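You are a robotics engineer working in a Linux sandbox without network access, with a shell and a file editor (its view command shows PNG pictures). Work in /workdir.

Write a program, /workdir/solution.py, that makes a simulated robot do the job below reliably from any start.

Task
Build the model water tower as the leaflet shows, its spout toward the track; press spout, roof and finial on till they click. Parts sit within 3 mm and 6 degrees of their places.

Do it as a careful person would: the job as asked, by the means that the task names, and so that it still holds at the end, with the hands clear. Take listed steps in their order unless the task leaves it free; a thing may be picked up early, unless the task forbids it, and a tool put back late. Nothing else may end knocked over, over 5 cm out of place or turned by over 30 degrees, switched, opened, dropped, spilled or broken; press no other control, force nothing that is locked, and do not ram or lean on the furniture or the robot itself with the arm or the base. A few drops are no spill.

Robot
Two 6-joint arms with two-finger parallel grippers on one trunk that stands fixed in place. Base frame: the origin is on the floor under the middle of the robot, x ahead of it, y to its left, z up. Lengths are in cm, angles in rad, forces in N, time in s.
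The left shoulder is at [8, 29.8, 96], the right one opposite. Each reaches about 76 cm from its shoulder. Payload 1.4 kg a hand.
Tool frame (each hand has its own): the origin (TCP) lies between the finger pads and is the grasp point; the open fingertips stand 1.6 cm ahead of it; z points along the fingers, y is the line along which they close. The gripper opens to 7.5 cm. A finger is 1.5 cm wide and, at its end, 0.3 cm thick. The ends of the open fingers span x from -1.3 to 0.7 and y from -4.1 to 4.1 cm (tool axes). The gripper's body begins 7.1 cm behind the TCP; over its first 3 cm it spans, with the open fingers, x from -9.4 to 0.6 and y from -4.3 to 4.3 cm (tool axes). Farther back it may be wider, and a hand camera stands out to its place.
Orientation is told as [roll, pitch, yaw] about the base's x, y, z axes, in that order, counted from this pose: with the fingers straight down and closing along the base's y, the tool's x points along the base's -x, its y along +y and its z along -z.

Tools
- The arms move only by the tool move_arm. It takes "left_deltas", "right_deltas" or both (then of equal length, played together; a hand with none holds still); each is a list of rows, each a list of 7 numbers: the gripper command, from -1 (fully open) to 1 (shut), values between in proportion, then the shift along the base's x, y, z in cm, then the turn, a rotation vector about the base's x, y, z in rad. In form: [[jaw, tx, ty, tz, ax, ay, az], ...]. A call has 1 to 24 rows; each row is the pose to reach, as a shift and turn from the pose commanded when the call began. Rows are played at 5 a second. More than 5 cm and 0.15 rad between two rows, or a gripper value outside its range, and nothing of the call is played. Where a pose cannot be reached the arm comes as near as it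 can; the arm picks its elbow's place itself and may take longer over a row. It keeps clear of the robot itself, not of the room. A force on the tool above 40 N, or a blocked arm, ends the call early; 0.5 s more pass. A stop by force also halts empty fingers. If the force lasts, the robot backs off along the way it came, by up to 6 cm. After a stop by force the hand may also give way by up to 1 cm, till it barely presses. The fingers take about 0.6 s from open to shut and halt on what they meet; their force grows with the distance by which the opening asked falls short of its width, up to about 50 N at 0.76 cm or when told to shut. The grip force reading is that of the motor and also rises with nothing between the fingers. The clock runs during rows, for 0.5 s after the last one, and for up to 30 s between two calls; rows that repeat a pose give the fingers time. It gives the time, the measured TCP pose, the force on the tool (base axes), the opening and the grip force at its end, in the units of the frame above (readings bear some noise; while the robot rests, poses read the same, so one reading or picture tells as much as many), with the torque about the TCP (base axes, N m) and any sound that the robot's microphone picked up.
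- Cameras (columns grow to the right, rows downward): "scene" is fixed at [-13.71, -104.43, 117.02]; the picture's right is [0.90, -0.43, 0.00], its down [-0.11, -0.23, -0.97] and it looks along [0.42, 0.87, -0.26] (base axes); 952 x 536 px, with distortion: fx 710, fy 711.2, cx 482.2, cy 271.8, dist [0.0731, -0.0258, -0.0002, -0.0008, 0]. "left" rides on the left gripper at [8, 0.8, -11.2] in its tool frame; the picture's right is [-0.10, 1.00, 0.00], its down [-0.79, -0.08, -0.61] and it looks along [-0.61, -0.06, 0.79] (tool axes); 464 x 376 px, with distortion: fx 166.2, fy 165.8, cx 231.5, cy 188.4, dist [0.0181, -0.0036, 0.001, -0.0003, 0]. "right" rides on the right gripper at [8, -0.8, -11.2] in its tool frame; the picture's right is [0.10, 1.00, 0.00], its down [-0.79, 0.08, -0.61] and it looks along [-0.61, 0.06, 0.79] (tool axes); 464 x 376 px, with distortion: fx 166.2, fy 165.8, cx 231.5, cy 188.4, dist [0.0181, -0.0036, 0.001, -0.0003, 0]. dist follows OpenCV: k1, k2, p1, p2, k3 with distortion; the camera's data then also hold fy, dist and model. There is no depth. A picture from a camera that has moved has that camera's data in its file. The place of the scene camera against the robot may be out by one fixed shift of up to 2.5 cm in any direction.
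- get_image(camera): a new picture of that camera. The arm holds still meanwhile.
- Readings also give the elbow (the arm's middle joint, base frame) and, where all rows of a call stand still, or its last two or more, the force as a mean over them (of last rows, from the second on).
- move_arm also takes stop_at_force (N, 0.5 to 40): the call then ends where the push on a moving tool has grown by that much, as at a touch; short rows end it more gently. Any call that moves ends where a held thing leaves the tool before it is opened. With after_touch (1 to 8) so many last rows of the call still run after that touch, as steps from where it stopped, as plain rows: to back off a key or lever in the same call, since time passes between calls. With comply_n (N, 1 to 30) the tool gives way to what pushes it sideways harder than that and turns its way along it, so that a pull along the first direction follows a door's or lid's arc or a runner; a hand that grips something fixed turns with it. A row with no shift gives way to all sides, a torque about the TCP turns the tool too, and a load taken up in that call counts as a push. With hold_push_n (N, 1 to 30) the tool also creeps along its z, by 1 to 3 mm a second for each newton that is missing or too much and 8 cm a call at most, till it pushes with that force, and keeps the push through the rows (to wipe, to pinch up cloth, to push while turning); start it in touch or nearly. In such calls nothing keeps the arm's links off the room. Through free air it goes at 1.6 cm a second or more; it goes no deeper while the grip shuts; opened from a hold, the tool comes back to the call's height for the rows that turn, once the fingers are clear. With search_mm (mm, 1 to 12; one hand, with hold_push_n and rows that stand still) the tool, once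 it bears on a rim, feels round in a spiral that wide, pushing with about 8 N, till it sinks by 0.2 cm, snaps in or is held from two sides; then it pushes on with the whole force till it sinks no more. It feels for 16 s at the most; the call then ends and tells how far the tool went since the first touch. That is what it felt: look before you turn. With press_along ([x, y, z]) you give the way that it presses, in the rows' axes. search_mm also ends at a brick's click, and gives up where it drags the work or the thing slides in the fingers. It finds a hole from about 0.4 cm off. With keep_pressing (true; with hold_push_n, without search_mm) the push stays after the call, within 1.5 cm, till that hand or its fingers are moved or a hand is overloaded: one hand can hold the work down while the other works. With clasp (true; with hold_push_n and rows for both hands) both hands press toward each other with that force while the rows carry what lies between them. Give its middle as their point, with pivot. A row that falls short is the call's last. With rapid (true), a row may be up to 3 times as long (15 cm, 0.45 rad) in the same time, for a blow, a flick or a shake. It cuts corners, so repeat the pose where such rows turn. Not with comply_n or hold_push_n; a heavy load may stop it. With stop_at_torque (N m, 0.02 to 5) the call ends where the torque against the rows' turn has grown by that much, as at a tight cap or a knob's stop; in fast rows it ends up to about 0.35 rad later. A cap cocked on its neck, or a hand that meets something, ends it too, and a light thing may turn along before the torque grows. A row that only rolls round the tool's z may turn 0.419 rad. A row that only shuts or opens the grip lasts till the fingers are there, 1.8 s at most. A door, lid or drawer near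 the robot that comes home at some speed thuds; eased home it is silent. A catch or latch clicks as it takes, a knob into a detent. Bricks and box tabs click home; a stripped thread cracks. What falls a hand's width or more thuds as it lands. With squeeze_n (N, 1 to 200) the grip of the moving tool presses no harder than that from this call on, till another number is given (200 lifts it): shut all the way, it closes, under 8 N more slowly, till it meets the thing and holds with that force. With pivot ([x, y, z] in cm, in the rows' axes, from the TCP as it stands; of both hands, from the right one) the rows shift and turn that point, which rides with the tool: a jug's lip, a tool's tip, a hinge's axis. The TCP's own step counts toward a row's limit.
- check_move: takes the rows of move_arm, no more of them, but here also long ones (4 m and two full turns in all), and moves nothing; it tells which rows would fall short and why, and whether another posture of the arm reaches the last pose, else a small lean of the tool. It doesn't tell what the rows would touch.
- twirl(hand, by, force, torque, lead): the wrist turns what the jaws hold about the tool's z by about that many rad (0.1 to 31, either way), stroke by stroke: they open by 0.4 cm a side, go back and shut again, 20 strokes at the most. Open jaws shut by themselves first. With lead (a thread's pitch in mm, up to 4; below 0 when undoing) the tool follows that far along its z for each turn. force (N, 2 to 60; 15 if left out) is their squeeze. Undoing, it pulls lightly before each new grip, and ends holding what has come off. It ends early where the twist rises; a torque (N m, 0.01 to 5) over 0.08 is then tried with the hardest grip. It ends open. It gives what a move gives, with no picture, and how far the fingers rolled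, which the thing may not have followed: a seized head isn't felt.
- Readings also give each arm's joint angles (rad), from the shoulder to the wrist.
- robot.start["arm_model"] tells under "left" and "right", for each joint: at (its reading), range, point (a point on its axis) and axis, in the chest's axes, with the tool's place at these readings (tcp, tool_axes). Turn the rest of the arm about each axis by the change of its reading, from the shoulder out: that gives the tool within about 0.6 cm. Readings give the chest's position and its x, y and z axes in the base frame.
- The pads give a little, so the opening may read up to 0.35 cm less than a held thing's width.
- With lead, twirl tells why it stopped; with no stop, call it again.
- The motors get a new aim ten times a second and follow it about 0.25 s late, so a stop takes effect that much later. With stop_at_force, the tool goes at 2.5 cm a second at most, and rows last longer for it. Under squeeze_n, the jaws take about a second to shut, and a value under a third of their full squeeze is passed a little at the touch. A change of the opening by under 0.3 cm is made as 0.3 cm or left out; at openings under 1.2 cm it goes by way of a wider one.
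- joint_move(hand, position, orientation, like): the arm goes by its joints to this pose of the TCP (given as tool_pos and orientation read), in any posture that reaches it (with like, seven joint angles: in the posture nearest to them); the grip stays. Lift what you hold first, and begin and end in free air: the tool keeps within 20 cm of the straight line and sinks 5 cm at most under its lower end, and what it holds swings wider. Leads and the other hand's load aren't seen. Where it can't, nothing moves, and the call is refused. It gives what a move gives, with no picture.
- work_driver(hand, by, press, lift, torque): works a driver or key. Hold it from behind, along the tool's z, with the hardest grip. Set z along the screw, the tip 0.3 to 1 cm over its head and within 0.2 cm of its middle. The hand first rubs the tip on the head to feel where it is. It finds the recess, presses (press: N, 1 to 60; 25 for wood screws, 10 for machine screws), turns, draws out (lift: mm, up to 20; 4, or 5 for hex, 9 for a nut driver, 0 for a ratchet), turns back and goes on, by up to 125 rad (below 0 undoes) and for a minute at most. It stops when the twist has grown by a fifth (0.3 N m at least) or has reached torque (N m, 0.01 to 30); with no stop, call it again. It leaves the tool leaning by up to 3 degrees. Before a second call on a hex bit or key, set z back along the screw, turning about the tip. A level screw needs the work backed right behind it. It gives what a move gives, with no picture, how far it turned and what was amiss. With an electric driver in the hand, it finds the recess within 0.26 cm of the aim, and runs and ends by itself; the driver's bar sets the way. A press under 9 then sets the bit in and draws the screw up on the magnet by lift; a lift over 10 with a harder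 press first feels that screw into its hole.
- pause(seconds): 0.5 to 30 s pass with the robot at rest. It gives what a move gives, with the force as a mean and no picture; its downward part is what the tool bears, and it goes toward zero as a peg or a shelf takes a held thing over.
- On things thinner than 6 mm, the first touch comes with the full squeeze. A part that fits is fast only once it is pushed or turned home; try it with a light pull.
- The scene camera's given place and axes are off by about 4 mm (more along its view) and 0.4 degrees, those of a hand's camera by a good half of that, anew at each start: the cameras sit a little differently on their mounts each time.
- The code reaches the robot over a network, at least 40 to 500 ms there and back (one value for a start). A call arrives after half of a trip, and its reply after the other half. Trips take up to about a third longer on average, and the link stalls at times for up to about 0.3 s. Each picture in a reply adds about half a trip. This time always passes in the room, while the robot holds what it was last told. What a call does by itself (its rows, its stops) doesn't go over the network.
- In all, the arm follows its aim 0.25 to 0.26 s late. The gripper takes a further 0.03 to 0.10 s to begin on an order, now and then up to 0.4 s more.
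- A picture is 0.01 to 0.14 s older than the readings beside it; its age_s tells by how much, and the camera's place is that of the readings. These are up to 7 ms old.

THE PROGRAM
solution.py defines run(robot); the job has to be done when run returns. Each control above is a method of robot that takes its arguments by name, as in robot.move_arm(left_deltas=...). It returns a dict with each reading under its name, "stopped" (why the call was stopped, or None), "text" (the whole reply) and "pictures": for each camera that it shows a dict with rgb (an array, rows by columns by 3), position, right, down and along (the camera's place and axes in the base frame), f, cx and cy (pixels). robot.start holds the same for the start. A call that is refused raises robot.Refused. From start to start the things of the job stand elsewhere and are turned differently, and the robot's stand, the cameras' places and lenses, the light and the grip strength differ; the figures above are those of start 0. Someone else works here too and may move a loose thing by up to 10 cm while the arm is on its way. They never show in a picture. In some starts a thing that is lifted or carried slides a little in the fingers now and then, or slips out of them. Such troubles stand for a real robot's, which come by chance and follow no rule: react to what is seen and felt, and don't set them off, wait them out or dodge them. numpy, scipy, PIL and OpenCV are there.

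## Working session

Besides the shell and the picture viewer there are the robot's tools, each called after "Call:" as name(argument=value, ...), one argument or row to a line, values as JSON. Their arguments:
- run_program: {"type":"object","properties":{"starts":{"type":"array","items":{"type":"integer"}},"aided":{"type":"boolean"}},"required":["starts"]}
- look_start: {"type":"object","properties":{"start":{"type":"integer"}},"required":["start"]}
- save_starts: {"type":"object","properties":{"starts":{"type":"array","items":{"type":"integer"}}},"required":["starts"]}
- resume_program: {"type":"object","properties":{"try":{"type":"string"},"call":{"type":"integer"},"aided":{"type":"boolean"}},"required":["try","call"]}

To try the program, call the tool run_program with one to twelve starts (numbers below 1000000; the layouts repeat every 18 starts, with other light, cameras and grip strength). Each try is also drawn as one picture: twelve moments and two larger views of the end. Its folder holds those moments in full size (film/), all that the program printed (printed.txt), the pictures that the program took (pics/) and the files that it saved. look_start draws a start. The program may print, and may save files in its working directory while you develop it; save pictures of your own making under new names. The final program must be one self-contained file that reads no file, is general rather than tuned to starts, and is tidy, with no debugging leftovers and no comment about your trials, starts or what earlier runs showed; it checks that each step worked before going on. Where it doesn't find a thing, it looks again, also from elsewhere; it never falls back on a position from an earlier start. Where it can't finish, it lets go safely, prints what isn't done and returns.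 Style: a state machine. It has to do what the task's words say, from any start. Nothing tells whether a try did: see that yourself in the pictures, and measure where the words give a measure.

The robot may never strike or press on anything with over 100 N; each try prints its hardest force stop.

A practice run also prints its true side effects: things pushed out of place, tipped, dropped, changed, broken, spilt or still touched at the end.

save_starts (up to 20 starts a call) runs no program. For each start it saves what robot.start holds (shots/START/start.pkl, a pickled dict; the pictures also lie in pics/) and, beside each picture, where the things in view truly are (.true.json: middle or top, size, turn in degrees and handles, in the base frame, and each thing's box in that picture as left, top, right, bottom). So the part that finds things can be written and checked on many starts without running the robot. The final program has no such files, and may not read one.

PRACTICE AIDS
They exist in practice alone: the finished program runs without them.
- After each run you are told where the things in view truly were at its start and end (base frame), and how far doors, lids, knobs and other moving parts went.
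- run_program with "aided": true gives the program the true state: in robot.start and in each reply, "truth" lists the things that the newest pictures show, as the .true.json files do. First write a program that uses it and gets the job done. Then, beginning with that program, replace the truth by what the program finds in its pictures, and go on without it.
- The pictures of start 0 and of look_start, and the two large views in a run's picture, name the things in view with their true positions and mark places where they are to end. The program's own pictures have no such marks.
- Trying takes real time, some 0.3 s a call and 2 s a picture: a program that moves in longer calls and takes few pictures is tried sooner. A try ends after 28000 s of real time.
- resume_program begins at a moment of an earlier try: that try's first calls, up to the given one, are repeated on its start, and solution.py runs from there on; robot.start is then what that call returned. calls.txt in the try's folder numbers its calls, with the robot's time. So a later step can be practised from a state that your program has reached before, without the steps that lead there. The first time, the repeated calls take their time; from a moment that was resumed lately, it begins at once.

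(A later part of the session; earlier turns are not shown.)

```bash
cd /workdir && cat src/h_find.py
```

```text
from g_grasp import *
from scipy.spatial.transform import Rotation

# ----------------------------------------------------------------------------
# Finding things: colours propose poses, edges confirm them
# ----------------------------------------------------------------------------
TONES = np.array([[1 / 3, 1, -0.5], [1 / 3, 0, 1], [1 / 3, -1, -0.5]], np.float32)


def tones(rgb):
    """Lightness, warmth and greenness, on scales that light and exposure only shift."""
    return np.log(np.asarray(rgb, np.float32) + 8) @ TONES


def misfit(seen, expected, shade, cast=0.035):
    """From 0 to 1: how unlike the tones seen are those expected, allowing that much for shade and colour cast."""
    off, cast = seen - expected, cast + 0.1 * np.abs(expected[..., 1])
    d = (off[..., 0] / shade) ** 2 + (off[..., 1] / cast) ** 2 + (2 * off[..., 2] / cast) ** 2
    return d / (d + 4)


def local_median(image, window):
    """The median of an image of tones, about zero, over so many pixels each way."""
    coded = np.clip(image[::2, ::2] * [80, 160, 320] + 128.5, 0, 255).astype(np.uint8)
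    median = (cv2.medianBlur(coded, 2 * min(60, int(window / 4) + 1) + 1) - 128.0) / [80, 160, 320]
    return cv2.resize(median.astype(np.float32), image.shape[1::-1])


class Tints:
    """A view's tones, and for each pixel how strange it is beside the known scene and beside its surroundings.
    size (cm) is that of the largest thing that is looked for."""

    def __init__(self, view, scene, hands, size):
        self.view = view
        uv = np.mgrid[0.5:view.size[0]:2, 0.5:view.size[1]:2].T
        rays, ground = view.rays(uv).reshape(-1, 3), view.on_level(uv, TABLE_Z)
        depth, colour, normal = cast_scene(scene, self.eye, rays)
        for shape, T, grow in hands:
            depth[np.isfinite(shape.cast(T, self.eye, rays, grow + 0.1)[0])] = 0
        self.depth, level = depth.reshape(uv.shape[:2]), tones(TABLE_GREY)
        expected = tones(shaded(np.where(np.isnan(colour), TABLE_GREY, colour), normal)).reshape(ground.shape)
        seen, free = tones(view.smooth), self.depth > 0
        small = cv2.resize(seen, free.shape[::-1], interpolation=cv2.INTER_AREA)
        table = (small - expected)[free & (np.abs(ground[..., :2] - [43, 3]) < [23, 38]).all(-1)]
        table = table if len(table) > 300 else (small - expected)[free]
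        white = np.median(table[table[:, 1] < np.percentile(table[:, 1], 60)], 0)
        off, window = small - expected - white, 1.2 * size * self.scale
        light = (white + local_median(off * (free & (np.abs(off[..., 1]) < 0.15))[..., None], window)).astype(np.float32)
        self.small = small - light
        self.strange = misfit(self.small, level + local_median((self.small - level) * free[..., None], window), 0.13)
        shade = np.where(np.abs(expected - level).max(-1) < 0.01, np.float32(0.13), np.float32(0.3))
        for step in ((0, 0), (0, 1), (0, -1), (1, 0), (-1, 0)):
            shifted_scene = np.roll(expected, step, (0, 1)), np.roll(shade, step, (0, 1))
            self.strange = np.minimum(self.strange, misfit(self.small, *shifted_scene))
        self.layers = np.dstack([seen - cv2.resize(light, view.size), cv2.resize(self.strange, view.size)])
        du, dv = view.du / (view.smooth + 20), view.dv / (view.smooth + 20)
        grain = np.dstack([(du * du - dv * dv).sum(2), 2 * (du * dv).sum(2)])
        self.ridges = cv2.GaussianBlur(grain / ((du * du + dv * dv).sum(2, keepdims=True) + 0.004), (0, 0), 1.1)

    @property
    def eye(self):
        return self.view.T[:3, 3]

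    @property
    def scale(self):
        """Pixels for a centimetre on the table."""
        return self.view.focal[0] / max(self.eye[2] - TABLE_Z, 12)

    def shows(self, points):
        """The points' pixels, and whether each is in sight."""
        uv = self.view.project(points)
        depth = lookup(self.depth, uv / 2 - 0.25, cv2.INTER_NEAREST)
        return uv, self.view.inside(uv, 0) & (depth > np.linalg.norm(points - self.eye, axis=-1) - 0.3)

    def blobs(self, colour, radius, points):
        """How much each point looks like the middle of a patch of that colour and radius."""
        gain = self.strange - np.minimum(misfit(self.small, tones(colour), 0.25),
                                         misfit(self.small, tones(np.multiply(colour, 0.5)), 0.3, 0.06))
        gain = np.maximum(gain, -0.1) * (self.depth > 0)
        uv, shown = self.shows(points)
        return lookup(cv2.GaussianBlur(gain.astype(np.float32), (0, 0), 0.25 * radius * self.scale), uv / 2 - 0.25) * shown

    def agreement(self, part, poses):
        """For each pose: how much better the part explains the pixels that it covers, and how many those are."""
        points, normals, colours = part.speckles
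        turns = poses[:, :3, :3].transpose(0, 2, 1)
        points, normals = points @ turns + poses[:, None, :3, 3], normals @ turns
        back = self.eye - points
        cover = (normals * back).sum(-1) * self.view.focal.prod() / (back * back).sum(-1) ** 1.5
        which, speckle = np.nonzero(cover > 0)
        uv, shown = self.shows(points[which, speckle])
        cover, layers = cover[which, speckle] * shown, lookup(self.layers, uv)
        facing = unit(normals[which, speckle])
        steep = np.minimum(1 - facing[:, 2], 1)
        gain = layers[:, 3] - misfit(layers[:, :3], tones(shaded(colours[speckle], facing)), 0.22 + 0.15 * steep,
                                     0.035 + 0.05 * steep)
        return np.array([np.bincount(which, weights, len(poses)) for weights in (gain * cover, cover)])

    def alignment(self, edges, poses):
        """For each pose: how many of the edges run along ridges of the picture."""
        step = len(edges.local) // 70 + 1
        uv = self.view.project(edges.local[::step] @ poses[:, :3, :3].transpose(0, 2, 1) + poses[:, None, :3, 3])
        nu, nv = edges.normals[::step].T
        along = (lookup(self.ridges, uv) * np.column_stack([nu * nu - nv * nv, 2 * nu * nv])).sum(-1)
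        return (along * self.view.inside(uv)) @ edges.weights[::step] * step


def agreement(tints, part, poses):
    return np.hstack([sum(tint.agreement(part, poses[i:i + 500]) for tint in tints) for i in range(0, len(poses), 500)])


def refine(tints, part, T, cov, rng, ground=None):
    """The pose near T, within the spread cov about the part's middle, whose colours and outline agree best."""
    root, centre = np.linalg.cholesky(cov + 1e-12 * np.eye(6)), part.shape.centre
    cover, outlines = agreement(tints, part, T[None])[1, 0], []
    for tint in tints:
        edges = Edges(tint.view, part.shape, T)
        edges.weights *= tint.shows(apply(T, edges.local))[1]
        outlines.append(edges)
    best = np.vstack([np.zeros(6), rng.normal(size=(249, 6)) * rng.uniform(0.4, 1.2, (249, 1))])
    for _ in range(8):
        nudges = best @ root.T
        poses = np.tile(np.eye(4), (len(best), 1, 1))
        poses[:, :3, :3] = Rotation.from_rotvec(nudges[:, 3:]).as_matrix() @ T[:3, :3]
        poses[:, :3, 3] = apply(T, centre) + nudges[:, :3] - poses[:, :3, :3] @ centre
        score = agreement(tints, part, poses)[0] - 0.004 * cover * (best ** 2).sum(1)
        score += 12 * sum(tint.alignment(edges, poses) for tint, edges in zip(tints, outlines))
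        if ground:
            score -= 0.4 * cover * np.maximum(ground.lift(part, poses) - 0.1, 0)
        order = np.argsort(-score)[:20]
        elite = best[order]
        scatter = np.linalg.cholesky(0.7 * np.cov(elite.T) + 1e-4 * np.eye(6))
        best = np.vstack([elite, np.repeat(elite[:10], 10, 0) + rng.normal(size=(100, 6)) @ scatter.T])
    return poses[order[0]]


class Finder(Mover):
    def tints(self, views, size, but=()):
        found = []
        for view in views:
            with self.recalling(view):
                found.append(Tints(view, self.scene(but), self.hands(view.arm), size))
        return found

    def clearest(self, tints, point, count):
        """So many of the views that show the point's surroundings, the nearest first; with no count, all views."""
        around = point + 1.5 * np.vstack([np.eye(3), -np.eye(3)[:2]])
        merits = [(tint.shows(around)[1].mean() / norm(point - tint.eye) ** 2, tint) for tint in tints]
        return [tint for merit, tint in sorted(merits, key=lambda pair: -pair[0])[:count] if merit > 0 or not count]

    def suspects(self, part, tints, ground):
        """For each place where the part's colour shows: the views of it, and likely poses there, the best first."""
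        points, normals, colours = part.speckles
        main = (colours == part.shape.colours[0]).all(1)
        areas = np.linalg.norm(normals[main], axis=1)
        anchor, radius = areas @ points[main] / areas.sum(), math.sqrt(areas.sum() / 16)
        rests = [shifted(T, -apply(T, anchor) * [1, 1, 0]) for T, _ in part.rests]
        rises = {round(apply(T, anchor)[2] / 1.5) * 1.5 or 0.8 for T in rests}
        spots = np.array([ground.points + rise * Z for rise in rises])
        heat = sum(tint.blobs(part.shape.colours[0], radius, spots) for tint in tints).max(0)
        if part.pinches and self.leaflet.T is not None:
            across, behind, _ = apply(inv(self.leaflet.T), ground.points).transpose(2, 0, 1)
            heat[(behind > -1.5) & (np.abs(across) < 22)] = 0
        steps = (0.2 * radius + 0.15) * np.vstack([np.zeros(3), ring(1, 0, 6), ring(2, 0, 12)])
        found, hottest = [], abs(heat.max())
        while len(found) < 6 and heat.max() > 0.25 * hottest:
            peak = ground.points[np.unravel_index(heat.argmax(), heat.shape)]
            heat[np.linalg.norm((ground.points - peak)[..., :2], axis=-1) < 1.5 * radius + 1.5] = 0
            seeing, seeds = self.clearest(tints, peak + Z, 3 if part.pinches else None), []
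            for rest in rests if seeing else []:
                yaws = np.arange(0, 2 * np.pi / (len(part.twins) if abs(rest[2, 2]) > 0.99 else 1) - 0.01, np.pi / 10)
                if part.faces_robot:
                    yaws = np.linspace(-0.6, 0.6, 5) - np.pi / 2
                poses = np.array([at(*(peak + step)[:2], 0, yaw) @ rest for yaw in yaws for step in steps])
                poses[:, 2, 3] += ground.lift(part, poses)
                score = agreement(seeing, part, poses)[0].reshape(len(yaws), -1)
                top = score.max(1) * (1.3 if rest[2, 2] > 0.9 else 1)
                seeds += [(top[i], poses[i * len(steps) + score[i].argmax()])
                          for i in np.flatnonzero((top >= np.roll(top, 1)) & (top >= np.roll(top, -1)))]
            found.append((seeing, [T for _, T in sorted(seeds, key=lambda seed: -seed[0])]))
        return found

    def confirm(self, body, tints):
        """Fits the body to the views in turn. Gives the share of its edges that were found, and a weight of evidence."""
        fits = []
        for tint in tints:
            with self.recalling(tint.view):
                cov = self.sighting(tint.view, body, body.centre)[1]
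                vague = math.sqrt(np.trace(cov[:3, :3])) > 0.8
                hint = (refine([tint], body.part, body.pose, cov, self.rng), spread(0.5, 0.04)) if vague else None
                fits.append(self.measure(tint.view, body, hint))
        found, count = sum(fit.count * fit.match * (1 if fit.good else 0.6) for fit in fits), sum(fit.count for fit in fits)
        gain, cover = agreement(tints, body.part, body.pose[None])[:, 0]
        self.notes.append((round(found - 0.3 * count + 0.05 * gain), body.name, body.centre, body.T[:3, 2], " ".join("%.2f/%.0f%s" % (f.match, f.count, "" if f.good else "!") for f in fits)))  #DBG
        return found / (count + 5) * (gain > 0.03 * cover), found - 0.3 * count + 0.05 * gain

    def ground(self, body, area):
        """What the body may lie on within the area (two corners)."""
        under = self.landmarks + self.stack(self.footing)[1:] if body.part.pinches else []
        return Ground([(each.shape, each.T) for each in self.known(self.stack(body)) if each in under], *area)

    def beneath(self, body):
        return self.ground(body, (body.centre[:2] - body.shape.radius, body.centre[:2] + body.shape.radius))

    def weigh(self, body, tints, trust, finds):
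        """Tries the body's pose against the views, and adds what comes of it to the finds if it is borne out.
        Then returns to the first of the finds, which is the state before the search. Gives the weight of evidence."""
        match, merit = self.confirm(body, tints) if tints else (0, 0)
        merit *= trust * (0.3 if any(norm(body.centre - decoy) < 2 for decoy in body.decoys) else 1)
        if match > 0.38 and (body.holder or self.beneath(body).lift(body.part, body.T[None])[0] > -1.5):
            finds.append((merit, self.snapshot()))
        self.restore(finds[0][1])
        return merit

    def adopt(self, finds):
        merit, best = max(finds, key=lambda find: find[0])
        [print("      found" if merit else "      NOT found", *note) for note in sorted(self.notes, key=lambda n: -n[0])[:2 * (len(self.notes) > 0 and "rack" not in self.notes[0][1] and self.notes[0][1] not in ("footing", "leaflet"))]]  #DBG
        self.restore(best)
        return merit > 0

    def locate_held(self, body, views):
        """Looks for the held body, which may have slid along the pads and swung about them."""
        arm, finds, tints = body.holder, [(0.0, self.snapshot())], self.tints(views, 7, [body])
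        self.notes = []  #DBG
        slid = turned(arm.tool[:3, :3]) @ (9 * SLIPPED + spread(0.15, 0.02)) @ turned(arm.tool[:3, :3]).T
        self.weigh(body, tints, 1.1, finds)
        print("      believed", *self.notes[0])  #DBG
        for swing in (0, 0, -0.3, 0.3, -0.6, 0.6, -1, 1, -1.5, 1.5):
            T = refine(tints, body.part, arm.tool @ pose(rot(swing * Y)) @ body.T, slid, self.rng)
            self.put(body, inv(arm.tool) @ T, spread([0.3, 0.15, 0.3], 0.06), arm)
            self.weigh(body, tints, 1, finds)
        return self.adopt(finds)

    def locate(self, body, views, area, seat=None):
        """Looks for the body where it is believed to be, in its seat, and within the area; tells whether it is found."""
        part, finds, tried = body.part, [(0.0, self.snapshot())], []
        self.notes = []  #DBG
        tints, ground = self.tints(views, 7 if part.pinches else 22, self.stack(body)), self.ground(body, area)
        if body.T is not None:
            self.weigh(body, self.clearest(tints, body.centre, 4), 1.2, finds)
            print("      believed", *self.notes[:1])  #DBG
        if seat is not None:
            self.put(body, seat, spread(0.15, 0.03))
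            self.weigh(body, self.clearest(tints, body.centre, 4), 1.2, finds)
        if part.pinches:
            rough, fine = spread([0.1 * part.shape.radius + 0.1] * 2 + [0.3], 0.1), spread([0.3, 0.3, 0.2], 0.08)
        else:
            rough = spread([0.01 * part.shape.radius ** 2] * 2 + [0.01], [0.001, 0.001, 0.12])
            fine = spread([3, 3, 0.02], [0.001, 0.001, 0.1])
        places = self.suspects(part, tints, ground)
        merits = np.zeros(len(places))
        for turn, (i, (seeing, poses)) in itertools.product(range(10 if part.pinches else 4), enumerate(places)):
            weak = turn >= (2 if part.pinches else 1) and merits[i] < 0.5 * max(merit for merit, _ in finds)
            if turn >= len(poses) or weak or (turn >= 4 and merits[i] <= 0):
                continue
            T = refine(seeing, part, poses[turn], rough, self.rng, ground)
            if not any(part.alike(T, other) for other in tried):
                tried.append(T)
                self.put(body, T, fine)
                merits[i] = max(merits[i], self.weigh(body, seeing, 1.15 if T[2, 2] > 0.9 else 1, finds))
        return self.adopt(finds)

    def plug(self, body, base, T, cov):
        """Starts the body's estimate afresh, as plugged into base at the pose T."""
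        self.put(body, T, spread(0, 0))
        self.rewrite(body.slot, self.body_rates(base, T[:3, 3]), 0)
        self.loosen(body, cov)
        body.base = base

    def rest(self, body):
        """Takes in that the body rests on level ground, where that agrees with what was seen of it."""
        part, T, middle = body.part, body.T, body.centre
        ups = np.array([T[:3, :3] @ twin[:3, :3] @ rest[2, :3] for rest, _ in part.rests for twin in part.twins])
        R = turn_onto(ups[ups[:, 2].argmax()], Z) @ T[:3, :3]
        flat = pose(R, middle - R @ part.shape.centre)
        lowest, levels = apply(flat, part.shape.vertices)[:, 2].min(), self.beneath(body).points[..., 2].ravel()
        flat[2, 3] += levels[np.abs(levels - lowest).argmin()] - lowest
        noise = spread([50, 50, 0.04], [0.015, 0.015, 5])
        noise[3:, 3:] += part.round * np.outer(T[:3, 2], T[:3, 2])
        A, H, off = carry(T[:3, 3] - middle), self.body_rates(body, T[:3, 3]), gap(T, flat)
        noise = A @ noise @ A.T
        print("      rest", body.name, carry(middle - T[:3, 3]) @ off, off @ np.linalg.solve(H @ self.cov @ H.T + noise, off))  #DBG
        if off @ np.linalg.solve(H @ self.cov @ H.T + noise, off) < 12:
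            self.tie(body, None, flat, noise)

    def siding(self, view, casing):
        """The casing has fine lines all over its sides but for a plain band at its foot.
        Gives the view's evidence that it is believed the right way up (above zero) or upside down."""
        evidence = 0.0
        with self.recalling(view):
            eye, length = view.T[:3, 3], casing.shape.high[2]
            along, across = np.mgrid[0.3:0.86:0.05, -0.7:0.71:0.07]
            for face in (casing.pose @ twin for twin in casing.part.twins):
                energies, areas = [], []
                for z in (along, length - along):
                    points = apply(face, np.dstack([np.ones_like(z), across, z]))
                    rays, reach = unit(points - eye).reshape(-1, 3), np.linalg.norm(points - eye, axis=-1).ravel()
                    shown = view.inside(view.project(points)).ravel() & (rays @ face[:3, 0] < -0.45)
                    for shape, T, *_ in self.scene([casing]) + self.hands(view.arm):
                        shown &= shape.cast(T, eye, rays, 0.15)[0] > reach - 0.4
                    below, on, above = (lookup(view.rgb, view.project(points + step * face[:3, 2]), cv2.INTER_CUBIC).sum(-1)
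                                        for step in (-0.13, 0, 0.13))
                    dark = ndimage.gaussian_filter1d((below + above) / (2 * on + 1) - 1, 1.5, axis=1).ravel()
                    energies.append(np.mean(np.minimum(dark[shown] ** 2, 0.02)) if shown.mean() > 0.6 else np.nan)
                    areas.append(cv2.contourArea(view.project(points[[0, 0, -1, -1], [0, -1, -1, 0]]).astype(np.float32)))
                if np.isfinite(energies).all():
                    print("      siding", np.sqrt(energies), np.round(areas))  #DBG
                    evidence += (energies[1] - energies[0]) / sum(energies) * min(areas) / 100
        return evidence
```

```bash
cd /workdir && cat src/d_parts.py; cat dev/dbg.py; cat dev/build.py; cat dev/u7.py; cat dev/lg.py
```

```text
from c_view import *
from functools import lru_cache, partial

# ----------------------------------------------------------------------------
# The kit. A part's frame has its origin under its middle and z up as it is built in;
# the footing's lies on its top under the tower, with the track toward -y.
# ----------------------------------------------------------------------------
CONCRETE, SHADOW, BALLAST = (207, 196, 178), (70, 65, 57), (125, 114, 100)
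BOARD, PINE, BROWN = (170, 134, 96), (222, 188, 139), (116, 90, 73)
CREAM, DECK, RED, DARK_RED = (250, 236, 195), (164, 141, 114), (178, 84, 68), (51, 21, 17)
SLATE, WHITE, BLACK, STEEL = (119, 119, 122), (250, 243, 228), (80, 76, 74), (195, 188, 178)
BENT_HEIGHT = 6.93


def at(x=0.0, y=0.0, z=0.0, yaw=0.0):
    return pose(rot(Z * yaw), [x, y, z])


def footing_shape():
    s = Shape(0.3).box(15.0, (-9.8, 6.2), (-1.97, 0), CONCRETE)
    s.pocket(0, -7.62, 0, 14.9, 4.24, BALLAST, 0).line(np.array([-7.4, -5.5, 0]), np.array([7.4, -5.5, 0]))
    for y, wide, long in ((-2.1, 5.26, 0.86), (2.1, 5.26, 0.86), (0, 2.06, 2.06), (3.7, 2.06, 0.86)):
        s.pocket(0, y, 0, wide, long, SHADOW)
    return s.done()


def trestle_rack_shape():
    s = Shape(0.6).box(19.0, 22.0, (0, 0.6), BOARD)
    return s.box((-8.5, -0.5), 18.0, (0.6, 1.6), PINE).box((3, 8), (3, 7), (0.6, 1.6), PINE).done()


RACK_SLOTS = [at(-4.5, 5, 0.8), at(-4.5, -5, 0.8), at(5.5, 5, 0.8)]  # for the two bents and the ladder


def tank_rack_shape():
    s = Shape(0.6).box(19.0, 22.0, (0, 0.6), BOARD)
    for y in (-8.5, -3.0):
        s.box((-7.8, -3.2), (y - 0.3, y + 0.3), (0.6, 1.6), PINE)
    return s.lathe([(0.25, 0.6), (0.25, 1.5)], STEEL, at(1.9, -3.9), 0).done()


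def leaflet_shape():
    sheet = [[x, y, z] for x in (-21, 21) for y, z in ((0, 0.15), (0.25, 0), (17.0, 26.5), (17.25, 26.35))]
    return Shape(1.0).solid(np.array(sheet), WHITE).done()


def casing_shape():
    return Shape(0.25).box(2.0, 2.0, (0, 6.9), CREAM).done()


def bent_shape():
    s = Shape(0.25).box(5.2, 0.8, (0, 1.25), BROWN).box(5.2, 0.8, (6.33, 6.93), BROWN)
    s.box(0.54, 0.8, (1.25, 6.33), BROWN)
    for side in (-1, 1):
        s.box((2.1 * side - 0.27, 2.1 * side + 0.27), 0.8, (1.25, 6.33), BROWN)
        s.lathe([(0.19, 6.93), (0.19, 7.55)], BROWN, at(2.0 * side))
        s.rod([2.1 * side, 0, 1.25], [-2.1 * side, 0, 6.4], 0.1, BROWN, 0)
    return s.done()


def platform_shape():
    s = Shape(0.25).box(5.8, (-4.6, 3.1), (0, 0.78), DECK).lathe([(0.5, 0.78), (0.5, 1.5)], DECK)
    s.box(0.44, (-4.12, -3.68), (0.78, 1.65), BLACK)
    for x, y in ((-2, -2.1), (-2, 2.1), (2, -2.1), (2, 2.1)):
        s.bore(x, y, 0.78, 0.25, SHADOW)
    return s.done()


def spout_shape():
    s = Shape(0.2).box(1.15, 1.15, (0, 3.0), BLACK)
    s.rod([0, -0.5, 1.31], [0, -3.09, 2.95], 0.21, STEEL)
    return s.rod([0, -3.09, 2.95], [0, -3.5, 2.5], 0.21, STEEL).done()


def tank_shape():
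    return Shape(0.25).lathe([(2.8, 0), (2.8, 4.96)], RED).bore(0, 0, 4.96, 2.49, DARK_RED).done()


def roof_shape():
    s = Shape(0.25).lathe([(2.4, 0), (2.4, 0.7)], SLATE).lathe([(2.95, 0.7), (2.95, 1.48), (0.35, 3.04)], SLATE)
    return s.lathe([(0.3, 3.04), (0.3, 3.5)], SLATE).done()


def finial_shape():
    s = Shape(0.15).lathe([(0.65, 0), (0.65, 1.22)], WHITE)
    return s.lathe([(0.23, 1.22), (0.44, 1.8), (0.05, 2.36)], WHITE, rims=False).done()


def ladder_shape():
    s = Shape(0.3).box(2.0, 0.8, (0, 1.0), WHITE)
    for side in (-1, 1):
        s.box((0.72 * side - 0.125, 0.72 * side + 0.125), 0.3, (1.0, 12.8), WHITE)
    return s.done()


def resting_poses(shape, twins):
    """The poses in which a shape can lie on level ground with its middle over the origin,
    each with the tilt that it takes to tip it over; the steadiest first."""
    hull, middle = ConvexHull(shape.vertices), shape.skin(shape.radius / 10).mean(0)
    found = []
    for plane in hull.equations:
        down = plane[:3]
        if all(max(twin[:3, :3] @ down @ -T[2, :3] for twin in twins) < 0.985 for T, _ in found):
            R = turn_onto(down, -Z)
            points = (shape.vertices - middle) @ R.T
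            height = -points[:, 2].min()
            foot = ConvexHull(points[points[:, 2] < 0.02 - height, :2])
            margin = math.atan2(-foot.equations[:, 2].max(), height)
            if margin > 0.04:
                found.append((pose(R, height * Z - R @ middle), margin))
    return sorted(found, key=lambda rest: -rest[1])


class Part:
    """A kind of thing: its shape, the turns about z that leave it the same, and where it can be pinched.

    A pinch is a point, the axis along which the fingers close, the width there and a cost.
    """

    def __init__(self, name, shape, folds=1, pinches=(), faces_robot=False):
        self.name, self.shape, self.pinches, self.faces_robot = name, shape, pinches, faces_robot
        self.round = folds > 4
        self.twins = [at(yaw=2 * np.pi * i / folds) for i in range(folds)]
        self.skin = shape.skin(min(0.6, shape.radius / 4) if pinches else 5)
        self.rests = resting_poses(shape, self.twins) if pinches else [(at(z=-shape.low[2]), 1.0)]
        self.speckles = shape.speckle(120 if pinches else 500)

    def alike(self, A, B):
        """Whether it lies about the same way at both poses."""
        turn = min(norm(gap(A, B @ twin)[3:]) for twin in self.twins)
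        return turn < 0.3 and norm(apply(A - B, self.shape.centre)) < 0.2 * self.shape.radius + 0.2


ROUND = 24
FOOTING = Part("footing", footing_shape())
TRESTLE_RACK = Part("trestle rack", trestle_rack_shape(), faces_robot=True)
TANK_RACK = Part("tank rack", tank_rack_shape(), faces_robot=True)
LEAFLET = Part("leaflet", leaflet_shape(), faces_robot=True)
CASING = Part("frost casing", casing_shape(), 4,
              [((0, 0, z), axis, 2.0, cost) for z, cost in ((5.7, 0), (3.9, 0.5)) for axis in (X, Y)])
BENT = Part("bent", bent_shape(), 2, [((0, 0, 6.6), X, 5.2, 0), ((0, 0, 6.45), Y, 0.8, 0.3), ((0, 0, 4.0), X, 4.74, 0.6)])
PLATFORM = Part("platform", platform_shape(), 1,
                [((0, y, 0.5), X, 5.8, cost) for y, cost in ((-0.6, 0), (0.9, 0.3), (-2.0, 0.3))]
                + [((0, 0, 1.25), rot(Z * turn) @ X, 1.0, 1.0) for turn in np.arange(6) * np.pi / 6])
SPOUT = Part("spout", spout_shape(), 1, [((0, 0, 2.3), X, 1.15, 0), ((0, 0, 2.55), Y, 1.15, 0.3), ((0, 0, 1.5), Z, 3.0, 0.5)])
TANK = Part("tank", tank_shape(), ROUND, [((0, 0, 3.8), X, 5.6, 0), ((0, 0, 2.48), Z, 4.96, 2.0)])
ROOF = Part("roof", roof_shape(), ROUND, [((0, 0, 1.15), X, 5.9, 0)])
FINIAL = Part("finial", finial_shape(), ROUND,
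              [((0, 0, 0.8), X, 1.3, 0), ((0, 0, 1.8), X, 0.88, 2.5), ((0, 0, 1.18), Z, 2.36, 2.5)])
LADDER = Part("ladder", ladder_shape(), 2, [((0, 0, z), X, 1.7, cost) for z, cost in ((12.2, 0), (9.0, 0.1), (5.0, 0.3))]
              + [((0.6, 0, z), Y, 0.3, 1.0) for z in (12.2, 9.5, 5.0)])

# ----------------------------------------------------------------------------
# The gripper, in the tool's frame
# ----------------------------------------------------------------------------
OPEN = 7.5
GRIPPER_GREY = (64, 64, 66)
FINGER_SECTIONS = [(1.51, -0.56, 0.0, 0.26), (-1.14, -2.78, 0.04, 0.735), (-2.85, -4.65, 0.15, 1.45),
                   (-4.6, -9.3, 0.3, 3.2), (-6.0, -9.3, 0.3, 3.2)]  # z, back x, inner y, outer y


def add_finger(shape, side, width):
    cuts = [np.array([[x, side * (width / 2 + y), z] for y in (inner, outer) for x in (0.62, back)])
            for z, back, inner, outer in FINGER_SECTIONS]
    for a, b in zip(cuts, cuts[1:]):
        shape.solid(np.vstack([a, b]), GRIPPER_GREY, 0)
    for a, b in zip(cuts[:2], cuts[1:3]):
        shape.line(a[1], b[1])
        shape.line(a[2], b[2])
    shape.line(cuts[0][0], cuts[0][1])
    shape.line(cuts[0][0], cuts[0][2])
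    return shape


def add_palm(shape):
    shape.box((-9.4, 0.7), 8.8, (-8.2, -4.7), GRIPPER_GREY, 0)
    return shape.lathe([(2.8, -20), (2.8, -8.2)], GRIPPER_GREY, at(-4.4), 0)


def add_camera(shape):
    return shape.box((-2, 8), 1.6, (-12.2, -11.2), GRIPPER_GREY, 0).box((7.6, 9.9), 3.2, (-12.9, -10.6), GRIPPER_GREY, 0)


@lru_cache(maxsize=200)
def hand_shape(width, camera=False):
    shape = add_palm(add_finger(add_finger(Shape(0.25), 1, width), -1, width))
    return (add_camera(shape) if camera else shape).done()


def hand_skin():
    """Points on the shut gripper, the side (-1, 0, 1) that each moves to as it opens, and a radius for each."""
    finger = add_finger(Shape(1), 1, 0).done()
    fine, coarse = finger.skin(0.45), finger.skin(1.5)
    one = np.vstack([fine[fine[:, 2] > -1.5], coarse[coarse[:, 2] <= -1.5]])
    palm = add_camera(add_palm(Shape(1))).done().skin(2.2)
    points = np.vstack([one, one * [1, -1, 1], palm])
    sides = np.repeat([1, -1, 0], [len(one), len(one), len(palm)])
    return points, sides, np.interp(-points[:, 2], [-1.5, 1.5, 5, 10], [0.05, 0.1, 0.4, 0.6])


HAND_POINTS, HAND_SIDES, HAND_RADII = hand_skin()
# ---- development only: logging, overlays, checkpoints
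import pickle, os, time, sys, traceback
np.set_printoptions(precision=3, suppress=True, linewidth=200)
TRUE={'water tower footing':'footing','trestle parts rack':'trestle rack','tank parts rack':'tank rack','frost casing':'frost casing','trestle bent':'bent','tank platform':'platform','water tank':'tank','tank roof':'roof','roof finial':'finial','water spout':'spout','tower ladder':'ladder','water tower leaflet':'leaflet'}
class Rec:
    def __init__(s,r): s._r=r; s.start=r.start; s.n=0; s.truth={}; s.all={}
    def __getstate__(s): return dict(n=s.n,truth=s.truth,all=s.all)
    def __getattr__(s,name):
        if name.startswith('_'): raise AttributeError(name)
        f=getattr(s._r,name)
        def g(**kw):
            r=f(**kw); s.n+=1
            for line in r.get('text','').split('\n'):
                if 'heard' in line.lower() or (r.get('stopped') and ':' not in line[:25]): print('   #%d TEXT'%s.n,line)
            now={}
            for t in r.get('truth') or []: now.setdefault(TRUE.get(t['name'],t['name']),[]).append((np.array(t['centre']),t['yaw'],t['tilt'],s.n))
            s.all.update(now)
            if now:
                with open('truth.pkl','ab') as fh: pickle.dump((s.n,now),fh)
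            for t in r.get('truth') or []:
                k=TRUE.get(t['name'],t['name']); old=s.truth.get(k); c=np.array(t['centre'])
                held=any(a.load and a.load.name==k for a in s.world.arms)
                if old is not None and k in TRUE.values() and k!='bent' and not held and not old[1] and norm(c-old[0])>.45: print('   #%d TRUE MOVE'%s.n,k,old[0],c,t['yaw'],t['tilt'])
                s.truth[k]=(c,held,t['yaw'],t['tilt'])
            return r
        return g
def overlay(view,fits,bodies,px=300):
    pts=np.vstack([apply(b.pose,b.shape.vertices) for b in bodies[-1:]]); uv=view.project(pts)
    m=(uv.max(0)+uv.min(0))/2; h=int(min(150,(uv.max(0)-uv.min(0)).max()*.6+22)); sc=px/(2*h)
    M=np.array([[-sc,0,px/2+sc*m[0]],[0,-sc,px/2+sc*m[1]]])
    im=cv2.warpAffine(view.rgb.astype(np.uint8),M,(px,px),flags=cv2.INTER_CUBIC); raw=im.copy()
    for b,f in fits.items():
        if not hasattr(f,'edges'): continue
        for uv,t in zip(view.project(apply(f.T,f.edges.local))@M[:,:2].T+M[:,2],f.trust): cv2.circle(im,tuple(int(v) for v in np.rint(uv*16)),14,(0,255,0) if t>0.5 else (255,255,0) if t>.2 else (255,0,255),-1,cv2.LINE_AA,4)
    return im,raw
_look=World.look
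def fits_text(v): return ' '.join('%s[%s%.2f/%.0f%s]'%(b.name[-6:] if b.part.pinches else b.name[:3],'' if f.good else '!',f.match,f.count,' s%.0f'%f.surprise if f.surprise>9 else '') for b,f in v.fits.items() if f.count)
def true_error(w,rec,b):
    def err(x):
        c=[t for t in rec.all.get(x.name,[])]
        if not c: return None
        t=min(c,key=lambda t:norm(t[0]-x.centre)); return x.centre-t[0],t
    e,f=err(b),err(w.footing)
    if e is None or f is None or e[1][3]<rec.n-2: return ''
    return '%s err %s y%.0f t%.0f'%(b.name[-6:],(e[0]-f[0]).round(2),e[1][1]-f[1][1],e[1][2])
def look(self,arms,focus=()):
    vs=_look(self,arms,focus); rec=arms[0].robot; n=rec.n-len(arms)
    for v in vs:
        n+=1; v.T=v.arm.camera
        print('   #%d look %s'%(n,v.arm.name[0]),fits_text(v))
        if focus:
            im,raw=overlay(v,v.fits,list(focus)); cv2.putText(im,'%d%s'%(n,v.arm.name[0]),(4,18),0,0.6,(255,255,0),2)
            os.makedirs('o',exist_ok=True); cv2.imwrite('o/%04d.jpg'%n,np.hstack([im,raw])[...,::-1],[1,90])
    more=[str(g) for g in self.gains if len(g)>7]+[true_error(self,rec,b) for b in list(focus)[-1:]]
    if any(more): print('        ',*more)
    return vs
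World.look=look
PARTS={p.name:p for p in list(globals().values()) if isinstance(p,Part)}
G=globals()
class Pk(pickle.Pickler):
    def persistent_id(s,o):
        if isinstance(o,Part): return ('p',o.name)
        if isinstance(o,Shape):
            for p in PARTS.values():
                if p.shape is o: return ('s',p.name)
        if isinstance(o,type) and G.get(o.__name__) is o and o.__module__==Part.__module__: return ('c',o.__name__)
        if isinstance(o,Plan): return ('n',None)
        if isinstance(o,np.ndarray) and o.ndim==3 and o.size>400000: return ('n',None)
class Up(pickle.Unpickler):
    def persistent_load(s,i): return None if i[0]=='n' else G[i[1]] if i[0]=='c' else PARTS[i[1]] if i[0]=='p' else PARTS[i[1]].shape
_load=Up.load
def _upgraded(s):
    r=_load(s); w=r[0] if isinstance(r,tuple) else r
    fresh=leaflet_steps(w)
    for st,f in zip(w.steps,fresh):
        for k,v in f.__dict__.items():
            if not hasattr(st,k): setattr(st,k,v)
    for k,v in dict(unsure=False).items():
        if not hasattr(w,k): setattr(w,k,v)
    return r
Up.load=_upgraded
def _step_state(s): return {k:v for k,v in s.__dict__.items() if k!='spiral'}
Step.__getstate__=_step_state
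def entering(self,state):
    rec=self.arms[0].robot
    print('== %d %s %s  cpu %.0f'%(rec.n,state.name,self.body.name if self.body else '',time.process_time()))
    if state.name in ('PLAN','CHOOSE') and self.body and self.body.T is not None and self.body.name in rec.truth and not self.body.holder and self.body.name!='bent':
        t=rec.truth[self.body.name]; print('      truth',t[0],t[2:],'est',self.body.centre,'%.0f %.0f'%(np.degrees(yaw_of(self.body.T)),np.degrees(angle(self.body.T[:3,2],Z))))
    if state.name in ('SURVEY','CHOOSE','PLAN','EXAMINE','FIT','PRESS','RELEASE','CHECK','RECOVER'):
        tr=self.trouble; self.trouble=None if state.name!='RECOVER' or isinstance(tr,Missing) else tr
        with open('ck%04d.pkl'%rec.n,'wb') as f: Pk(f).dump((self,state.name if state.name!='RECOVER' else 'SURVEY'))
        self.trouble=tr
    sys.stdout.flush()
Builder.entering=entering
def _hold_state(s): return {k:v for k,v in s.__dict__.items()}
def _spot_state(s): return dict(T=s.T,entry=s.entry)
Spot.__getstate__=_spot_state
_print=print
def print(*a,**k):
    with open('log.txt','a') as f: _print(*a,file=f,**k)
    if a and isinstance(a[0],str) and not a[0].startswith((' ','==')): _print('#%d'%REC[0].n,*a,**k)
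REC=[]
def run(robot):
    if RESUME:
        w,state=Up(open(RESUME,'rb')).load(); rec=w.arms[0].robot; rec._r=robot; rec.start=robot.start; state=State[state]
    else:
        rec=Rec(robot); w=Builder(rec); state=State.SURVEY
    rec.world=w; REC.append(rec)
    if STOP:
        old=Builder.entering
        def ent(self,state):
            old(self,state)
            if state.name=='CHOOSE' and sum(s.done for s in self.steps)>=STOP: raise KeyboardInterrupt
        Builder.entering=ent
    try: w.build(state)
    except KeyboardInterrupt: print('stopped for the test')
"""python dev/build.py [final | RUN@CALL] [stop=N] : writes solution.py"""
import sys,glob,re
args=sys.argv[1:]; final='final' in args
imports,body=set(),[]
for f in sorted(glob.glob('/workdir/src/[a-z]_*.py')):
    out=[]
    for line in open(f).read().split('\n'):
        if re.match(r'from [a-z]_\w+ import \*',line): continue
        if re.match(r'(import|from) \w',line): imports.add(line); continue
        if line.endswith('#DBG') and final: continue
        out.append(line)
    body.append('\n'.join(out).strip('\n'))
std=sorted((i for i in imports if not re.search('cv2|numpy|scipy',i)),key=lambda i:(i.startswith('from'),i)); third=sorted(imports-set(std),key=lambda i:(i.startswith('from'),i))
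text=open('/workdir/src/head.txt').read()+'\n'.join(std)+'\n\n'+'\n'.join(third)+'\n\n'+'\n\n\n'.join(body)+'\n'
if not final:
    res=next((a for a in args if '@' in a),None); stop=next((int(a[5:]) for a in args if a.startswith('stop=')),0)
    if res: r,c=res.split('@'); res=glob.glob('/workdir/runs/%s*'%r)[0]+'/ck%04d.pkl'%int(c)
    text+='\nRESUME=%r\nSTOP=%r\n'%(res,stop)+open('/workdir/dev/dbg.py').read()
open(next((a[4:] for a in args if a.startswith('out=')),'/workdir/solution.py'),'w').write(text)
from u3 import *
globals().update({k:v for k,v in S.__dict__.items() if k not in ('print','__name__','run')})
def ck(name,n): return S.Up(open(rundir(name)+'/ck%04d.pkl'%n,'rb')).load()[0]
def why(room,q,width,load=None):
    arm=room.arm; joints,axes,T=arm.chain(q); links=link_spheres(joints,axes,T,arm.kin.wrist_in_tool)
    hand=apply(T,HAND_POINTS+np.outer(HAND_SIDES*width/2,Y)); pts=np.vstack([hand,links[3:]]); rad=np.r_[HAND_RADII,LINK_RADII[3:]]
    r=[('table',(pts[:,2]-rad).min()-72),('wall',room.wall-(pts[:,1]+rad).max()),('self',(cdist(hand[::3],links[:10])-LINK_RADII[:10]).min()+1)]
    for i,(s,P) in enumerate(room.things):
        d=s.distance(P,pts)-rad; r.append(('%s@%s'%(np.round(s.high-s.low,1),np.round(apply(inv(T),pts[d.argmin()]),1)),d.min()))
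    if len(room.spheres):
        ap=cdist(pts,room.spheres)-LINK_RADII-rad[:,None]-.5; r.append(('sph%d@%s'%(ap.min(0).argmin(),np.round(apply(inv(T),pts[ap.min(1).argmin()]),1)),ap.min()))
    return [(n,round(float(d),2)) for n,d in sorted(r,key=lambda x:x[1])[:2]]
"""python dev/lg.py 023_60 FROM TO [brief] : log between two call numbers"""
import sys,re,glob
d=glob.glob('/workdir/runs/%s'%sys.argv[1].replace('_','_start'))[0]; a,b=int(sys.argv[2]),int(sys.argv[3]); n=0; brief=sys.argv[4:]
for l in open(d+'/log.txt'):
    m=re.match(r'\s*(?:== |#)(\d+)',l)
    if m: n=int(m.group(1))
    l=re.sub(r'array\(|np\.float64\(|\)(?=[,\]])','',l.rstrip()); l=re.sub(r'(\.\d\d)\d{4,}',r'\1',l); l=re.sub(r'  cpu \d+','',l); l=re.sub(r'(?<=\S) {2,}',' ',l); l=re.sub(r'\[ ','[',l)
    if a<=n<=b and 'joist' not in l and not (brief and re.search(r' look | err \[|hover|siding|believed|rest |grasp error|  over |review|  check|lowered|bear |shut ',l)) and not (brief==['bb'] and re.search('found|truth|CHOOSE|RECOVER|INSPECT|lean',l)): print(l[:215])
```

```bash
cd /workdir && ls runs/023_start62 | head -20; sed -n 500,516p runs/023_start62/calls.txt | cut -c1-400; python dev/lg.py 023_62 480 530 b
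```

```text
calls.txt
ck0000.pkl
ck0020.pkl
ck0025.pkl
ck0035.pkl
ck0045.pkl
ck0051.pkl
ck0062.pkl
ck0079.pkl
ck0082.pkl
ck0084.pkl
ck0089.pkl
ck0100.pkl
ck0127.pkl
ck0130.pkl
ck0132.pkl
ck0137.pkl
ck0149.pkl
ck0178.pkl
ck0181.pkl
500 778.9 s move_arm
501 779.0 s get_image
502 782.9 s move_arm
503 785.3 s move_arm
504 790.8 s move_arm
505 792.0 s move_arm
506 793.5 s move_arm
507 797.1 s move_arm
508 798.0 s move_arm
509 798.2 s get_image
510 800.6 s move_arm
511 803.1 s move_arm
512 803.2 s get_image
513 804.6 s move_arm
514 805.9 s move_arm
515 806.0 s get_image
516 806.3 s get_image
== 481 CHECK roof
== 483 CHOOSE roof
      truth [46.7 2.4 87.2] (-19.0, 0) est [46.299 1.932 87.041] 52 0
== 483 INSPECT finial
      found 32 finial [47.36 16.407 73.407] [-0.969 -0.241 0.052] 0.58/30 0.75/31
      found 29 finial [47.51 16.33 73.365] [-0.966 -0.259 0.009] 0.51/31 0.76/31
== 490 PLAN finial
      truth [47.9 16.8 73.2] (105.0, 90) est [47.525 16.329 73.248] -75 90
   plan [('left', [47.5, 16. , 74.3], [0.31, 0.38, -0.87], 1.3, 3.0, ('left', [45.4, 1.3, 89.6], [0.73, 0.54, -0.41], 1.3, 3.0] 3.16
== 490 TAKE finial
== 501 PLAN finial
   plan [('left', [47.5, 15.9, 76.5], [0.31, 0.38, -0.87], 1.16, None, ('left', [45.4, 1.3, 89.6], [0.73, 0.54, -0.42], 1.16, 2.86] 1.26
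== 501 FIT finial
fit: the right arm fell short
== 508 RECOVER finial
== 508 CHOOSE finial
== 508 CHECK roof
== 512 CHOOSE roof
      truth [46.7 2.4 87.2] (-19.0, 0) est [46.289 1.76 86.929] 52 1
== 512 EXAMINE finial
examine: the left arm fell short
== 514 RECOVER finial
== 514 CHOOSE finial
== 514 CHECK roof
== 516 CHOOSE roof
      truth [46.7 2.4 87.2] (-19.0, 0) est [46.216 1.869 87.037] 52 1
== 516 EXAMINE finial
examine: the left arm fell short
== 517 RECOVER finial
== 517 CHOOSE finial
== 517 CHECK roof
== 519 CHOOSE roof
      truth [46.7 2.4 87.2] (-19.0, 0) est [46.223 1.852 87.065] 52 0
== 519 EXAMINE finial
examine: the left arm fell short
== 520 RECOVER finial
== 520 CHOOSE finial
== 520 CHECK roof
== 522 CHOOSE roof
      truth [46.7 2.4 87.2] (-19.0, 0) est [46.216 1.851 87.071] 52 0
== 522 EXAMINE finial
examine: the left arm fell short
== 523 RECOVER finial
== 523 CHOOSE finial
== 523 CHECK roof
== 525 CHOOSE roof
      truth [46.7 2.4 87.2] (-19.0, 0) est [46.212 1.849 87.076] 52 0
== 525 EXAMINE finial
examine: the left arm fell short
== 526 RECOVER finial
== 526 CHOOSE finial
== 526 CHECK roof
== 528 CHOOSE roof
      truth [46.7 2.4 87.2] (-19.0, 0) est [46.219 1.85 87.08 ] 52 0
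== 528 EXAMINE finial
examine: the left arm fell short
== 529 RECOVER finial
== 529 CHOOSE finial
== 529 CHECK roof
```

```bash
cd /workdir && cat src/a_geom.py | sed -n 95,192p; cat dev/u3.py
```

```text
def turn_onto(a, b):
    """The shortest rotation that takes direction a to direction b."""
    axis = np.cross(unit(a), unit(b))
    if norm(axis) < 1e-9:
        axis = np.cross(a, X if abs(unit(a)[0]) < 0.9 else Y)
    return rot(unit(axis) * angle(a, b))


def tool_axes(closing, fingers):
    y, z = unit(closing), unit(fingers)
    return np.column_stack([np.cross(y, z), y, z])


def from_rpy(rpy):
    return rot(Z * rpy[2]) @ rot(Y * rpy[1]) @ rot(X * rpy[0]) @ HAND_DOWN


def to_rpy(R):
    M = R @ HAND_DOWN
    return [math.atan2(M[2, 1], M[2, 2]), -math.asin(float(np.clip(M[2, 0], -1, 1))),
            math.atan2(M[1, 0], M[0, 0])]


# ----------------------------------------------------------------------------
# Arm kinematics: base turn, three parallel pitch joints, wrist yaw, wrist roll
# ----------------------------------------------------------------------------
REAL_JOINTS = [0, 1, 3, 4, 5, 6]


class Kinematics:
    def __init__(self, model, chest):
        self.at = np.array(model["at"])[REAL_JOINTS]
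        self.limits = np.array(model["range"])[REAL_JOINTS]
        self.points = apply(chest, np.array(model["point"])[REAL_JOINTS])
        self.axes = unit(np.array(model["axis"])[REAL_JOINTS] @ chest[:3, :3].T)
        u, _, vt = np.linalg.svd(np.array(model["tool_axes"]).T)
        self.tool = chest @ pose(u @ vt, model["tcp"])
        p, a = self.points, self.axes
        wrist = p[5] + a[5] * ((p[4] - p[5]) @ a[5])
        self.wrist_in_tool = apply(inv(self.tool), wrist)
        out = unit(np.cross(a[1], Z))
        self.azimuth = math.atan2(out[1], out[0])
        flat = [np.array([(v - p[0]) @ out, v[2]]) for v in (p[1], p[2], p[3], wrist)]
        self.shoulder = flat[0]
        self.lengths = [norm(flat[i + 1] - flat[i]) for i in range(3)]
        self.slopes = [math.atan2(*(flat[i + 1] - flat[i])[::-1]) for i in range(3)]
        self.turn_sense = np.sign(a[0, 2])
        hand = unit(wrist - p[3])
        self.yaw_sense = np.sign(a[4] @ np.cross(hand, a[1]))
        along = a[5] * np.sign(a[5] @ self.tool[:3, 2])
        self.roll_sense = np.sign(a[5] @ along)
        self.yaw_at = math.asin(along @ a[1])
        across = self.tool[:3, :3].T @ np.cross(hand, a[1])
        self.roll_at = math.atan2(across[1], across[0])

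    def chain(self, q):
        """The joints' points and axes, and the tool's pose, at the joint angles q."""
        T = np.eye(4)
        points, axes = np.zeros((6, 3)), np.zeros((6, 3))
        for i in range(6):
            points[i], axes[i] = apply(T, self.points[i]), T[:3, :3] @ self.axes[i]
            R = rot(self.axes[i] * (q[i] - self.at[i]))
            T = T @ pose(R, self.points[i] - R @ self.points[i])
        return points, axes, T @ self.tool

    def forward(self, q):
        return self.chain(q)[2]

    def inverse(self, T):
        """The joint angles for the tool pose (or poses) T with the elbow up; NaN beyond reach."""
        R = T[..., :3, :3]
        w, along = R @ self.wrist_in_tool + T[..., :3, 3], R[..., 2]
        dx, dy = w[..., 0] - self.points[0, 0], w[..., 1] - self.points[0, 1]
        azimuth = np.arctan2(dy, dx)
        ca, sa = np.cos(azimuth), np.sin(azimuth)
        slope = np.arctan2(along[..., 2], along[..., 0] * ca + along[..., 1] * sa)
        slope = slope - 2 * np.pi * (slope > np.pi / 2)
        cs, ss = np.cos(slope), np.sin(slope)
        a, b, c = self.lengths
        r, h = np.hypot(dx, dy) - c * cs - self.shoulder[0], w[..., 2] - c * ss - self.shoulder[1]
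        d = np.hypot(r, h)
        d = np.where((abs(a - b) + 5 < d) & (d < a + b), d, np.nan)
        upper = np.arctan2(h, r) + np.arccos((a * a + d * d - b * b) / (2 * a * d))
        fore = upper - np.arccos((d * d - a * a - b * b) / (2 * a * b))
        pitch = [self.slopes[0] - upper, self.slopes[1] - fore, self.slopes[2] - slope]
        across = np.einsum("...i,...ij->...j", np.stack([-ss * ca, -ss * sa, cs], -1), R)
        yaw = np.arcsin(np.clip(along[..., 1] * ca - along[..., 0] * sa, -1, 1))
        roll = np.arctan2(across[..., 1], across[..., 0])
        return wrap(self.at + np.stack([self.turn_sense * (azimuth - self.azimuth), pitch[0], pitch[1] - pitch[0],
                                        pitch[2] - pitch[1], self.yaw_sense * (yaw - self.yaw_at),
                                        -self.roll_sense * (roll - self.roll_at)], -1))

    def slack(self, q):
        """How far (rad) the joints keep from their limits and from a stretched elbow or a folded wrist."""
        low, high = self.limits[:, 0] + [0, 0, 0.58, 0, 0.12, 0], self.limits[:, 1] - [0, 0, 0.1, 0, 0.12, 0]
        return np.nan_to_num(np.minimum(q - low, high - q).min(-1), nan=-1.0)
"""offline planning on the surveyed layouts"""
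from replay import *
import time
from numpy import degrees
def load(n): return S.Up(open('/workdir/tmp/sv%d.pkl'%n,'rb')).load()
def stand(w,arm,T,width):
    arm.reads(arm.kin.forward(arm.joints(T,-1))); arm.width=width
def home(w):
    for a in w.arms: stand(w,a,S.pose(S.HAND_DOWN,[29,31*a.side,100]),7.5)
S.print=lambda *a,**k:None
if __name__=='__main__':
  for n in map(int,sys.argv[1:]):
    w=load(n); out=[]; used=[]
    for st in w.steps:
        home(w)
        b=next(b for b in w.parts if b.part is st.part and b not in used); used.append(b); t=time.process_time()
        if b.T is None: out.append(b.name+' LOST'); w.put(b,st.seat,S.spread(.1,.01)); b.base=st.base; continue
        if b.part is S.CASING and b.T[2,2]<-.5: w.reframe(b,S.pose(S.rot(np.pi*S.X),6.9*S.Z))
        if not b.base: w.rest(b)
        p=S.Plan(w,b,[],S.grips_of(b.part)); h=p.to_seat(st.seat,st.entry); t=time.process_time()-t
        s='%s:%s %.1f'%(b.name[-6:-2],'NONE' if h is None else ''.join(x.arm.name[0] for x in h[::2]),p.cost)+(' %.0fs'%t if t>8 else '')
        w.put(b,st.seat,S.spread(.1,.01)); b.base=st.base
        if h:
            hold=h[-1]; s+=' L%.0f'%degrees(S.angle(hold.tool[:3,2],-S.Z))
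            arm=hold.arm; T=S.shifted(hold.tool,(st.mouth+.3)*S.Z); stand(w,arm,T,hold.width); w.put(b,S.inv(hold.twin@hold.grip),S.spread(.1,.01),arm)
            got=[]; w.travel=lambda a,T,o=None: got.append((a,T)); t=time.process_time()
            w.watch(arm,st,[T,S.backed(hold.tool,3.5)]); eye=(got[0][1]@got[0][0].mount)[:3,3]-st.seat[:3,3]
            s+=' w%.0f/%.0f'%(S.norm(eye),time.process_time()-t)
            w.put(b,st.seat,S.spread(.1,.01)); b.base=st.base
            if st.click:
                if hold.tool[2,2]>-0.8 or b.part is S.SPOUT:
                    g=S.Plan(w,b,[],S.press_grips(b.part),0*S.Z).in_place(); hold=g and g[0]
                    s+=' P'+('NONE' if not g else hold.arm.name[0]+'%.0f'%degrees(S.angle(hold.tool[:3,2],-S.Z)))
        out.append(s)
    print(n,' | '.join(out),flush=True)
```

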